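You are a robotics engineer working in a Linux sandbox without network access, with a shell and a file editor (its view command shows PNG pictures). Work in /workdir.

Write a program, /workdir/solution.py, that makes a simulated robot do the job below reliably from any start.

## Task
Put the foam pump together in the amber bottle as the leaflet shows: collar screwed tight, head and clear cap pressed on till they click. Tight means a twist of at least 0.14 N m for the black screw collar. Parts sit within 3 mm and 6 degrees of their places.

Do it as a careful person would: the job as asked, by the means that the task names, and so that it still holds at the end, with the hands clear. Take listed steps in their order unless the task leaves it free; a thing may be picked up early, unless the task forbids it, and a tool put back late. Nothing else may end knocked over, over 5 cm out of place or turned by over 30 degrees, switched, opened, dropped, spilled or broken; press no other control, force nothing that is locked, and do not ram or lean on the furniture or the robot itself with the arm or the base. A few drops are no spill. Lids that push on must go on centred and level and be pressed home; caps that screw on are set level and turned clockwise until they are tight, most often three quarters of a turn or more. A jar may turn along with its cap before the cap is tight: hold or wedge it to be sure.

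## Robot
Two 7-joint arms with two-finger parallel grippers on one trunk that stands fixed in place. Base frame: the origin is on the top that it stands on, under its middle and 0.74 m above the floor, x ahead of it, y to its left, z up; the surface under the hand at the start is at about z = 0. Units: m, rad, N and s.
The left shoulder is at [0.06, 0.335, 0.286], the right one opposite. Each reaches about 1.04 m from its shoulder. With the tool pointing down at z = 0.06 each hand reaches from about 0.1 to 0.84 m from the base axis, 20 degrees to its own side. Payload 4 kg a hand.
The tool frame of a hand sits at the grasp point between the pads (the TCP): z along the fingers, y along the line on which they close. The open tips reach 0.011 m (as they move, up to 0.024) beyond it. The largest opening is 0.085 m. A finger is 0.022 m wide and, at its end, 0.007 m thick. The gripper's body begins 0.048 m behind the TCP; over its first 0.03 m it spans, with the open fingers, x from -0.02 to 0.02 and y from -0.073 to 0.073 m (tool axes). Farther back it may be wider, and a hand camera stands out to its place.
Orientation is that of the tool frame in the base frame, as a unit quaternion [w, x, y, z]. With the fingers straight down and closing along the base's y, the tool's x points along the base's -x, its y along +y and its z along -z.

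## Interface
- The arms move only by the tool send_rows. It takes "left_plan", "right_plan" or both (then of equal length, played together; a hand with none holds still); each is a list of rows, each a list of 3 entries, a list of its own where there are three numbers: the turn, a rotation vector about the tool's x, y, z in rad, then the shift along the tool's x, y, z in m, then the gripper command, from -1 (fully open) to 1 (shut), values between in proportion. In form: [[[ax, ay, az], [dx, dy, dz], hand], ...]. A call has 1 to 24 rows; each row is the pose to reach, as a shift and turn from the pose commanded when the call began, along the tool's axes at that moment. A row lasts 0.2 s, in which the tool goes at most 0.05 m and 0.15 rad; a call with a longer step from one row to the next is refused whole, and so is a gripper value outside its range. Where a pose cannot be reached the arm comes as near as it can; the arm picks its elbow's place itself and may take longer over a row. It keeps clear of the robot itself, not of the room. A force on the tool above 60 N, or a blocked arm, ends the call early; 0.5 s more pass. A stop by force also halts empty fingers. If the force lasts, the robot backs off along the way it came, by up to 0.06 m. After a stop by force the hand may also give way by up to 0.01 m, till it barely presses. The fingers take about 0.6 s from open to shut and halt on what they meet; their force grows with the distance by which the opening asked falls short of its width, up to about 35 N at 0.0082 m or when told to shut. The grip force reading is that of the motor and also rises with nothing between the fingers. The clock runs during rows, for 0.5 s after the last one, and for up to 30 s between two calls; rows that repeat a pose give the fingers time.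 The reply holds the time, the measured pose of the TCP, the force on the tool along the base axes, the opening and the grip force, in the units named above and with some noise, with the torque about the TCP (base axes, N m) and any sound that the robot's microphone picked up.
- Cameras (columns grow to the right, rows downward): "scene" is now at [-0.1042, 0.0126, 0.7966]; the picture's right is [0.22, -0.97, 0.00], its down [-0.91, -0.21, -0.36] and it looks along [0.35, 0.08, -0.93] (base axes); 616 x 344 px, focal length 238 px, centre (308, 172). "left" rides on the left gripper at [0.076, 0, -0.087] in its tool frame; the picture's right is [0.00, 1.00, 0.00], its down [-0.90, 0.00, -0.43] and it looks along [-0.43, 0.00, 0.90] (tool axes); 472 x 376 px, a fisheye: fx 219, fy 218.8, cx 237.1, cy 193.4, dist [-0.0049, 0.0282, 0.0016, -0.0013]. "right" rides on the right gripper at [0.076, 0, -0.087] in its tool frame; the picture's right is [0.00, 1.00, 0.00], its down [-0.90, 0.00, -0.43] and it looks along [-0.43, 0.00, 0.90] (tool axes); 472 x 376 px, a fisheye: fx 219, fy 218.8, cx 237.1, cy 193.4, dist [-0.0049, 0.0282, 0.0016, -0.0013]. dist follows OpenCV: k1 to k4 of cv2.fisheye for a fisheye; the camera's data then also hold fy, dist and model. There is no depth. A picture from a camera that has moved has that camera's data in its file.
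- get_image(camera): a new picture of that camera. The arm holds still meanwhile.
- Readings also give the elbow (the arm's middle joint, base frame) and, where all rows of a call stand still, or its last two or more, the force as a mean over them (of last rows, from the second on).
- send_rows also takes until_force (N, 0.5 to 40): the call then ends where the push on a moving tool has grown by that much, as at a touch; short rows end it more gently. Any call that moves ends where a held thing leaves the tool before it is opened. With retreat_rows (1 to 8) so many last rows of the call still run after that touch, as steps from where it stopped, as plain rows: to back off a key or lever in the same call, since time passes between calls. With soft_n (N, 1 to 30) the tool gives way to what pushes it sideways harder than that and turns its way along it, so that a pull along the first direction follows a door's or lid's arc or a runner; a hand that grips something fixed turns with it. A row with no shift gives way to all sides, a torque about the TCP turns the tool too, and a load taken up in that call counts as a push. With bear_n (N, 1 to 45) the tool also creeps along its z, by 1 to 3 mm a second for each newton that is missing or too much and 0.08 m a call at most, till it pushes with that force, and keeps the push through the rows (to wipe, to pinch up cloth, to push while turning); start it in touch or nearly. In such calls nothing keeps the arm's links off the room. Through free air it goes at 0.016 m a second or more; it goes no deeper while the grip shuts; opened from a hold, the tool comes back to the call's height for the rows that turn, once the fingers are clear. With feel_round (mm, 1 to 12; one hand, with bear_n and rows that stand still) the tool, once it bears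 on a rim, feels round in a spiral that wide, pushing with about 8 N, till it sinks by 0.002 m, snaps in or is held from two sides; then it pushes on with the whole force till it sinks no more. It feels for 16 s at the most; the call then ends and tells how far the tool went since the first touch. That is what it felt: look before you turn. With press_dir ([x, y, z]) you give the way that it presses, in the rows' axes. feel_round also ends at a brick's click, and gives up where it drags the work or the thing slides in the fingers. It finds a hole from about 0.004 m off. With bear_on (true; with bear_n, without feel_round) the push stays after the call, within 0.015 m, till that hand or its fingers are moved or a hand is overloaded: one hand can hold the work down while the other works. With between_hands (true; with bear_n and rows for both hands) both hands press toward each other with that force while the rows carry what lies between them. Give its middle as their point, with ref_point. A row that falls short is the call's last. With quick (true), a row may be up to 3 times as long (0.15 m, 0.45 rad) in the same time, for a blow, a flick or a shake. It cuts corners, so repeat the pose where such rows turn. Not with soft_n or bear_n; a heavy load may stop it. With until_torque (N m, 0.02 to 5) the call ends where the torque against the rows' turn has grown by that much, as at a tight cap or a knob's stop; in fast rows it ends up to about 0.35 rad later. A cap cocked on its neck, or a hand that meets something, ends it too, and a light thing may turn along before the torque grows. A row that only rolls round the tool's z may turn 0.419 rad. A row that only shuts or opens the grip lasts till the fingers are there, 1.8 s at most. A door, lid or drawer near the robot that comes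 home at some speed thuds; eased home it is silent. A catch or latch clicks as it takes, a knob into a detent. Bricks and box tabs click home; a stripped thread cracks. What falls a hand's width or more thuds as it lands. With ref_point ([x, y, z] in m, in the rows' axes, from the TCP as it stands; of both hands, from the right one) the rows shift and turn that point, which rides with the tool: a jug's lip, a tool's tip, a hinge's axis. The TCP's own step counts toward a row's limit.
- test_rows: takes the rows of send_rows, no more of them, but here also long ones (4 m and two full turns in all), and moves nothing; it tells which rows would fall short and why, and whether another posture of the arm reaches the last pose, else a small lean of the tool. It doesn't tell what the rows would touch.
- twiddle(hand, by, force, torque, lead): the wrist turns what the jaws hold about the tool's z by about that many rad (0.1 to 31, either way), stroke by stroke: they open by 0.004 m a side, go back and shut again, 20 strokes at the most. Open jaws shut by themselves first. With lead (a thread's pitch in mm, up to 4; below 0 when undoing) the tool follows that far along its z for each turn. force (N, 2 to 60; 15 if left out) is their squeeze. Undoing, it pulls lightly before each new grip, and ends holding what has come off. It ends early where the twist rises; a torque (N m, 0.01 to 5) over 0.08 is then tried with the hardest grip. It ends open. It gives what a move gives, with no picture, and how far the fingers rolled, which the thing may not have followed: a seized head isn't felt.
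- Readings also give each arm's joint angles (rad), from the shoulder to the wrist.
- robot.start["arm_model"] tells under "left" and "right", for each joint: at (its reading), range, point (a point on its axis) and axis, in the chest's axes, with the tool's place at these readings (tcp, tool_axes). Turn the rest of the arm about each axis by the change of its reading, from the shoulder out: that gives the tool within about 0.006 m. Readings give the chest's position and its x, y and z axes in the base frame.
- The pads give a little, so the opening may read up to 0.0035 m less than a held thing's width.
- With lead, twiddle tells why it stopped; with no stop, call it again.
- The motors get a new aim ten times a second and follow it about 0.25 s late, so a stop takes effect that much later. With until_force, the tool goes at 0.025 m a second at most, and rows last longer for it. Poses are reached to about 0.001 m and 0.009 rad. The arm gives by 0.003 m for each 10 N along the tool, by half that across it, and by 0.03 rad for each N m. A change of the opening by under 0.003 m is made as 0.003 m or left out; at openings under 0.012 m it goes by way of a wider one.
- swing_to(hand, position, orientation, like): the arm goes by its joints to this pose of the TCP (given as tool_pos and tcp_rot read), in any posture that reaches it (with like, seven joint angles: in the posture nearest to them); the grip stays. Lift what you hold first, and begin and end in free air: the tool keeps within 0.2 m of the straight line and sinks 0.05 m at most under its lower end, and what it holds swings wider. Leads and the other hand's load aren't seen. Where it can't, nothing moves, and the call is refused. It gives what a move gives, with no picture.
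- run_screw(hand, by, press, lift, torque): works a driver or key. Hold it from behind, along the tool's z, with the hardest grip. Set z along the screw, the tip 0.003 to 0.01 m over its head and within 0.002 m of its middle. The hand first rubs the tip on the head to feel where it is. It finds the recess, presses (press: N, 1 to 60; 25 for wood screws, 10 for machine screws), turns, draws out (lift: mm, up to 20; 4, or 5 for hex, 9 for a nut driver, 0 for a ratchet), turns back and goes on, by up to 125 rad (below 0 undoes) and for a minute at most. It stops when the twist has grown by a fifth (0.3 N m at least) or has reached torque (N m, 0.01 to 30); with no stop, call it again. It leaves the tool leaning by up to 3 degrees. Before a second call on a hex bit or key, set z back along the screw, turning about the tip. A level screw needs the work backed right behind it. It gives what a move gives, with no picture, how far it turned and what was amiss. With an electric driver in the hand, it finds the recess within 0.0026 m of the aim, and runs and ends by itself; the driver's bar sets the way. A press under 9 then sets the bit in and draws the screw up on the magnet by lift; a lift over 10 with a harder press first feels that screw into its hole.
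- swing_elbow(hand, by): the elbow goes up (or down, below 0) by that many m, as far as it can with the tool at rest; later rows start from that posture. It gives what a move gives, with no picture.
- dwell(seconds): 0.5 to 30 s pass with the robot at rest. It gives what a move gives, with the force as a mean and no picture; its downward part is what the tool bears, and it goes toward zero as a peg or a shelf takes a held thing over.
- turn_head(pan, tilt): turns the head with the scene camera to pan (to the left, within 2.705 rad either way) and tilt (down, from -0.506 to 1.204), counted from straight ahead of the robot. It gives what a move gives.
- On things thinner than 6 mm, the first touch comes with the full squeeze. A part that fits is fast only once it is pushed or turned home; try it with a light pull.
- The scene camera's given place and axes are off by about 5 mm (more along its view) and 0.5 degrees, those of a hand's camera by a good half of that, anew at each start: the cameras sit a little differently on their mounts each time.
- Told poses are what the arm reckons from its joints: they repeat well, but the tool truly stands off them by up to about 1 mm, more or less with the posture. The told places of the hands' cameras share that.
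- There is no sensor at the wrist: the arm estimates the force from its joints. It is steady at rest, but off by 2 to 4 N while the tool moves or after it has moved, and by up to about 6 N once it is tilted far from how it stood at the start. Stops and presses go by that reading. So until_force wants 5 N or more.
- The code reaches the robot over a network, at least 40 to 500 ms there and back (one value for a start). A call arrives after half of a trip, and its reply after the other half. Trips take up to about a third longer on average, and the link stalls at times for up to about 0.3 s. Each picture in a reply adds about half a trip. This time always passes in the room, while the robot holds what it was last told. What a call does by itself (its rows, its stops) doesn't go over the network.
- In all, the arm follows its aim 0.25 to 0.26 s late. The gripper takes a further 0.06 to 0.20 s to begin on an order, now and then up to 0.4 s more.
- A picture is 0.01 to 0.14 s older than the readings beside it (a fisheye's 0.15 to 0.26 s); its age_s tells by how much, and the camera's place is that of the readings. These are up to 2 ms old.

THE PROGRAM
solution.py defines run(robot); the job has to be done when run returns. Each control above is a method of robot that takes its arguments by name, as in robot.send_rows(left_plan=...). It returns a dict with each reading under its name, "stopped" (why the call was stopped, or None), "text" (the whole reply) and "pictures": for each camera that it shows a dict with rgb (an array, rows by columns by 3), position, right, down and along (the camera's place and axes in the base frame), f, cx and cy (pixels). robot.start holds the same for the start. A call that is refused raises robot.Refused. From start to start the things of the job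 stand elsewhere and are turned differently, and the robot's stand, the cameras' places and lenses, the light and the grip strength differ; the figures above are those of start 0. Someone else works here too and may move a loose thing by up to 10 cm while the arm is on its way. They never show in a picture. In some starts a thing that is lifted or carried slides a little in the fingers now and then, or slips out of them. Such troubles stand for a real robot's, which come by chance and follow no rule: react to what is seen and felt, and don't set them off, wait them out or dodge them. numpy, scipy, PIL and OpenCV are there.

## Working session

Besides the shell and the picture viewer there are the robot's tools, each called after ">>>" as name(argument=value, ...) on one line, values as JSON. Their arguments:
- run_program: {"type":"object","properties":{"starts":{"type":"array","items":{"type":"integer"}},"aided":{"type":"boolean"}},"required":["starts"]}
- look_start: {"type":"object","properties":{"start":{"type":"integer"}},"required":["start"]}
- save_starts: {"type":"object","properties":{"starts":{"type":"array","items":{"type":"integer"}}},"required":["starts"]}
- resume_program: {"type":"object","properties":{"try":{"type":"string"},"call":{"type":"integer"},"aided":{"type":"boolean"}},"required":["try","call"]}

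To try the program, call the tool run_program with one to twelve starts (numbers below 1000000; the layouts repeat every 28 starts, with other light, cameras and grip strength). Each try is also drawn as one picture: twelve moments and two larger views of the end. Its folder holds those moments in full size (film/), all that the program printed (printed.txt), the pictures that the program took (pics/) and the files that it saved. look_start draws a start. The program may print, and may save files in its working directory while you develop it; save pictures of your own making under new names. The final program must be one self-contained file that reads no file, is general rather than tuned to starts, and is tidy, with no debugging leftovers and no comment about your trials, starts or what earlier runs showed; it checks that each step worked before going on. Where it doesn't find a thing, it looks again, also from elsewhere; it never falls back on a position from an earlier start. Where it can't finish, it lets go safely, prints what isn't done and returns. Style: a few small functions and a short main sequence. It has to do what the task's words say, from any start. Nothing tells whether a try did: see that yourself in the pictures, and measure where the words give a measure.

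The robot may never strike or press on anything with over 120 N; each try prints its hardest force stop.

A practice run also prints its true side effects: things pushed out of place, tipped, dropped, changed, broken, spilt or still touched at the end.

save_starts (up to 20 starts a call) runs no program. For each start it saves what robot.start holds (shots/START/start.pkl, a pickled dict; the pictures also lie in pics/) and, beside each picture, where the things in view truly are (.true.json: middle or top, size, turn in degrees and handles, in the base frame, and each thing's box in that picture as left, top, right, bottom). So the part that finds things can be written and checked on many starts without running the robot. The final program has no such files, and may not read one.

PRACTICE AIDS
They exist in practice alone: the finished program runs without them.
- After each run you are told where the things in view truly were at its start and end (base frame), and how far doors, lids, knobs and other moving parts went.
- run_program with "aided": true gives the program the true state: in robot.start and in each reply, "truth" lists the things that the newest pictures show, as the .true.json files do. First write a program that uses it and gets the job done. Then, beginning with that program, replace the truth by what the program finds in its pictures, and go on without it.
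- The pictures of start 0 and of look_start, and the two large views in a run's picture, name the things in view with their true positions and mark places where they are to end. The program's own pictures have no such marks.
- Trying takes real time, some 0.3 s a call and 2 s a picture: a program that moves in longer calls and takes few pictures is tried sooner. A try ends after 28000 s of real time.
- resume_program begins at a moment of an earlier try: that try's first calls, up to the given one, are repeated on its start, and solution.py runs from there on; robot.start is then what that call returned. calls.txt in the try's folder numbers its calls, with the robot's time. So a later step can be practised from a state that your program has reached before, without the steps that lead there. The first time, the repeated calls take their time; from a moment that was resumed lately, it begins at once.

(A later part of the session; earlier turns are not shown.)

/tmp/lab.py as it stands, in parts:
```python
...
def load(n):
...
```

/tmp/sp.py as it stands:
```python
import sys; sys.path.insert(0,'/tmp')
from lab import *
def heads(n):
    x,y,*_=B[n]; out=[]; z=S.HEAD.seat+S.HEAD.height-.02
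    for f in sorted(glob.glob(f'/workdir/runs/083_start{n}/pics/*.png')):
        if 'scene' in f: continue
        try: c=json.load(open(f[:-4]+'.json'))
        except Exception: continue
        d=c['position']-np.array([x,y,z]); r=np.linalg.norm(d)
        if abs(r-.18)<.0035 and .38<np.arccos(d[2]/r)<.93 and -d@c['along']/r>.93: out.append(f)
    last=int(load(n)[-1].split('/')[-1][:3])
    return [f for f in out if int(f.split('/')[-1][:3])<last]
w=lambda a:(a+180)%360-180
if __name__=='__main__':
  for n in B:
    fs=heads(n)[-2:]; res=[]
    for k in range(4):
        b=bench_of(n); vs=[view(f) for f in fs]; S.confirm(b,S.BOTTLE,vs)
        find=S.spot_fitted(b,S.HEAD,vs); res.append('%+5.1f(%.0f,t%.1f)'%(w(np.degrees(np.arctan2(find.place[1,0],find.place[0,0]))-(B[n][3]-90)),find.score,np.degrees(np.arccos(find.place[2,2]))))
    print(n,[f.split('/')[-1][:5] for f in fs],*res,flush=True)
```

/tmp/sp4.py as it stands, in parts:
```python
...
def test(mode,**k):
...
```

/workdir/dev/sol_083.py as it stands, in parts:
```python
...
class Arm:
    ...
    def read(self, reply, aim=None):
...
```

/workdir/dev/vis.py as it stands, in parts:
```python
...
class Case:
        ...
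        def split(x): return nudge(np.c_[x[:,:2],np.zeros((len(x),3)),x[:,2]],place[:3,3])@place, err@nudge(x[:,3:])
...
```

```bash
cd /workdir && cat > /tmp/sp5.py <<'EOF'
__name__='x'; exec(open('/tmp/sp4.py').read())
for W,H in ((10,8),(9,7),(9.5,7.5)):
    for zc in (25,25.5,26): test('joint',W=W,H=H,zc=zc,end=18.5)
for zc in (24,24.5,25): test('joint',W=9.5,H=7.5,zc=zc,end=18.5,ch=1)
EOF
python /tmp/sp5.py &
for v in "0.0253], [0.018, 0.0095, 0.0075]" ; do sed "s/^SPOUT = .*/SPOUT = block(pose([0.0095, 0, 0.0253]), [0.018, 0.0095, 0.0075])/" dev/sol_083.py > /tmp/solv.py; python /tmp/sp.py /tmp/solv.py; done; wait
```

```text
420 ['455_r', '457_r']  -0.5(162,t0.9)  -0.5(162,t0.8)  -0.6(162,t0.9)  -0.4(164,t0.9)
joint {'W': 10, 'H': 8, 'zc': 25, 'end': 18.5} mean -0.55 rms 1.63 max 4.1 n>3 3 score 170.9
422 ['582_r', '584_r']  -1.9(165,t2.9)  -1.8(166,t2.4)  -1.9(166,t2.9)  -2.0(167,t2.8)
joint {'W': 10, 'H': 8, 'zc': 25.5, 'end': 18.5} mean -0.40 rms 1.56 max 4.3 n>3 4 score 166.1
423 ['515_r', '517_r']  +0.6(186,t1.0)  +0.4(186,t1.1)  +0.6(185,t1.0)  +0.7(184,t0.8)
joint {'W': 10, 'H': 8, 'zc': 26, 'end': 18.5} mean -0.39 rms 1.87 max 4.3 n>3 6 score 162.5
425 ['482_l', '487_l']  +0.3(124,t2.5)  +1.4(122,t0.3)  +1.6(121,t0.8)  +0.3(123,t2.2)
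joint {'W': 9, 'H': 7, 'zc': 25, 'end': 18.5} mean -0.51 rms 1.27 max 3.0 n>3 1 score 187.1
427 ['443_l', '445_l']  -2.0(135,t3.2)  -2.5(135,t3.8)  -2.3(135,t3.7)  -1.9(135,t3.0)
joint {'W': 9, 'H': 7, 'zc': 25.5, 'end': 18.5} mean -0.43 rms 1.20 max 3.5 n>3 1 score 175.7
428 ['595_r', '597_r']  -1.6(164,t3.0)  -1.3(164,t3.1)  -1.6(165,t3.1)  -1.8(165,t3.5)
joint {'W': 9, 'H': 7, 'zc': 26, 'end': 18.5} mean -0.39 rms 1.17 max 4.0 n>3 1 score 171.2
430 ['615_l', '618_l']  +4.8(170,t1.0)  +4.6(170,t0.7)  +5.0(168,t0.9)  +4.8(170,t0.7)
joint {'W': 9.5, 'H': 7.5, 'zc': 25, 'end': 18.5} mean -0.51 rms 1.34 max 3.6 n>3 1 score 180.8
432 ['436_l', '438_l']  +0.8(183,t1.7)  +0.8(183,t1.8)  +0.4(159,t1.5)  +0.7(183,t1.8)
joint {'W': 9.5, 'H': 7.5, 'zc': 25.5, 'end': 18.5} mean -0.41 rms 1.27 max 3.6 n>3 1 score 171.7
435 ['421_l', '424_l']  -0.1(119,t2.4)  +0.1(122,t2.5)  -0.3(118,t2.2)  -0.2(121,t2.1)
joint {'W': 9.5, 'H': 7.5, 'zc': 26, 'end': 18.5} mean -0.51 rms 1.40 max 3.7 n>3 4 score 167.8
436 ['517_r', '519_r']  -3.8(182,t0.9)  -4.0(183,t0.9)  -3.9(182,t0.8)  -3.8(183,t0.9)
joint {'W': 9.5, 'H': 7.5, 'zc': 24, 'end': 18.5, 'ch': 1} mean -0.82 rms 1.52 max 4.9 n>3 2 score 301.2
439 ['557_r', '559_r']  +2.2(149,t1.2)  +2.4(149,t0.6)  +2.3(149,t0.6)  +2.3(149,t0.7)
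joint {'W': 9.5, 'H': 7.5, 'zc': 24.5, 'end': 18.5, 'ch': 1} mean -0.79 rms 1.29 max 2.7 n>3 0 score 299.1
443 ['516_r', '518_r']  -0.4(161,t2.5)  -1.6(161,t2.6)  -0.7(161,t2.7)  -3.0(162,t2.6)
joint {'W': 9.5, 'H': 7.5, 'zc': 25, 'end': 18.5, 'ch': 1} mean -0.86 rms 1.63 max 3.7 n>3 3 score 291.6
```

```bash
cd /workdir && cat > /tmp/sp6.py <<'EOF'
import pickle,glob,os
w=lambda a:(a+180)%360-180
for d in sorted(glob.glob('/workdir/runs/08[12]_start*')):
    if not os.path.exists(d+'/records.pkl'): continue
    R=pickle.load(open(d+'/records.pkl','rb'))['records']
    def subj(r): return next((a[1] for a in r['args'] if a[0]=='thing'),None)
    H=[i for i,r in enumerate(R) if r['fn']=='spot_fitted' and subj(r)=='white pump head']
    if not H: continue
    s=[]
    for r in R[H[-1]:]:
        t=r['truth']
        if r['fn'] in('spot_fitted','check_hold') and 'white pump head' in t:
            s.append('%s:%s %+d'%(r['fn'][:5],(subj(r) or 'cap').split()[-1],w(t['white pump head']['yaw']-t['amber bottle']['yaw'])))
    print(d[-12:],' | '.join(s))
EOF
python /tmp/sp6.py; grep -n "" runs/082_start256/log.txt | tail -32 | cut -c1-190
```

```text
081_start228 spot_:head +1 | check:cap +1 | spot_:cap +2 | spot_:cap +2
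081_start229 spot_:head +0 | check:cap +0 | spot_:cap -2 | spot_:cap -2
081_start230 spot_:head -2 | check:cap -2 | spot_:cap -5 | spot_:cap -4
081_start231 spot_:head +1 | check:cap +1 | spot_:cap -1 | spot_:cap -1
081_start232 spot_:head +4 | check:cap +4 | spot_:cap +4 | spot_:cap +4
081_start233 spot_:head +0 | check:cap +0 | check:cap +0 | spot_:cap +0 | spot_:cap +1
081_start235 spot_:head +2 | check:cap +2 | spot_:cap +3 | spot_:cap +3
081_start237 spot_:head +1 | check:cap +1 | spot_:cap +1 | spot_:cap +1
081_start238 spot_:head +0 | check:cap +0 | spot_:cap +3 | spot_:cap +3
081_start240 spot_:head +1 | check:cap +1 | spot_:cap -3 | spot_:cap -3
082_start234 spot_:head +4 | check:cap +4 | check:cap +4 | spot_:cap +4 | spot_:cap +4
082_start236 spot_:head +2 | check:cap +2 | spot_:cap +2 | spot_:cap +2
082_start239 spot_:head +0 | check:cap +0 | spot_:cap +0 | spot_:cap +0
082_start241 spot_:head +1 | check:cap +1 | spot_:cap +2 | spot_:cap +2
082_start242 spot_:head +1 | check:cap +1 | spot_:cap +1 | spot_:cap -1
082_start243 spot_:head +0 | check:cap +0 | check:cap +0 | spot_:cap +2 | spot_:cap +1
082_start256 spot_:head +2 | check:cap +2 | check:cap +2 | spot_:cap +8 | spot_:cap +8
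082_start261 spot_:head -1 | check:cap -1 | check:cap -1 | check:cap -3 | check:cap -7 | spot_:cap -7 | spot_:cap -7
082_start262 spot_:head +2 | check:cap +2 | check:cap +2 | spot_:cap -5 | spot_:cap -5
082_start267 spot_:head +0 | check:cap +0 | spot_:cap +0 | spot_:cap +1
082_start290 spot_:head +1 | check:cap +1 | spot_:cap +3 | spot_:cap +4
330: 603  1523   spot cap -> True q0.25/570 [1.2 -1.5 -0.5] tilt 0/0 cpu 1.2
331: 603  1523  pick cap left w46.3 g0.2 tilt -15 vert 15 h 24 op 9
332: 604  1528     grip left [64.3] -> [64.7] gf 0.0 F [-2.   0.   0.3]
333: 610  1545   confirm cap ->  q0.46/248 [-1.2 -0.0 -0.5] tilt 0/0 cpu 0.1
334: 612  1550     move left touch 6.0 True at [350.5 -382.8 44.1] short [-0.5 0.4 -0.0] F [-0.5  0.9  1.3] w [64.7]
335: 613  1551     grip left [41.8] -> [45.6] gf 15.4 F [-0.3  0.9  0.4]
336: 614  1553  put left 
337: 618  1575   watchers left ->    cpu 0.5
338: 620  1575   check_hold left ->  q0.22/594 [0.3 -0.4 -0.5] tilt 0/0 cpu 0.5
339: 620  1575   confirm bottle ->  q0.24/1021 [-2.0 -1.1 -0.5] tilt 0/0 cpu 0.1
340: 622  1583     move left touch 6.0 False at [174.9 -237.3 168.7] short [-0.4 0.1 5.4] F [-0.8  0.5  0.5] w [47.2]
341: 625  1584   check_hold left ->  q0.31/564 [0.1 -0.8 0.4] tilt 0/0 cpu 0.5
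342: 625  1584   confirm bottle ->  q0.34/512 [-0.2 -1.4 -0.5] tilt 0/0 cpu 0.1
343: 627  1588     move left touch 6.0 False at [177.2 -238.3 165.0] short [-0.2 -0.1 1.5] F [-0.8  0.1  1.5] w [47.2]
344: 629  1590     grip left [64.3] -> [64.4] gf 0.0 F [-0.9  0.1  1.4]
345: 630  1592  inspect cap 
346: 638  1621   confirm bottle ->  q0.26/1285 [0.0 0.9 -0.5] tilt 0/0 cpu 0.1
347: 638  1621   spot_fitted cap ->   q0.31/618 [0.8 0.8 -1.1] tilt 1/0 true [0.173, -0.237, 0.157] cpu 0.1
348: 638  1621  press_home cap 
349: 639  1623     grip left [0.0] -> [0.0] gf 27.6 F [-0.9  1.1  0.5]
350: 642  1628   confirm bottle ->  q0.29/535 [-1.1 -0.7 -0.5] tilt 0/0 cpu 0.1
351: 652  1638     move left touch None True at [173.1 -237.8 207.2] short [0.2 -0.1 2.4] F [-0.8  0.6  6. ] w [0.0]
352: 653  1639     move left touch None True at [173.3 -237.9 207.2] short [0.5 -0.5 4.4] F [-0.9  0.8  7.4] w [0.0]
353: 654  1640     move left touch None True at [173.0 -237.5 207.1] short [0.7 -0.6 6.3] F [-0.1  0.   9.3] w [0.0]
354: 655  1641     move left touch None True at [172.9 -237.7 206.9] short [0.6 -0.7 8.1] F [-0.8  0.7 12. ] w [0.0]
355: 656  1642     heard snap
356: 656  1642     move left touch None True at [172.8 -236.9 206.1] short [0.5 -0.2 9.3] F [-1.2  2.5 14.6] w [0.0]
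357: 658  1645  inspect cap 
358: 667  1671   confirm bottle ->  q0.32/1277 [-0.5 0.6 -0.5] tilt 0/0 cpu 0.1
359: 667  1671   spot_fitted cap ->   q0.34/610 [-0.7 0.7 -0.8] tilt 1/0 true [0.174, -0.237, 0.156] cpu 0.1
360: 667  1671 withdraw  
361: 669  1677 END cpu 196
```

```bash
cd /workdir && md5sum solution.py runs/083_start*/solution.py | cut -c1-32 | sort | uniq -c; grep -n -i -E "truth|pickle|imwrite|imread|open\(|import os|import sys" solution.py; grep -n "^import\|^from\|^def run" solution.py
```

```text
     13 562bdc0709f0063639a0f738af778376
6:import itertools
7:from contextlib import ExitStack, suppress
8:from dataclasses import dataclass, replace
10:import cv2
11:import numpy as np
12:from scipy.ndimage import gaussian_filter1d
13:from scipy.spatial.distance import cdist
14:from scipy.spatial.transform import Rotation
1868:def run(robot):
```

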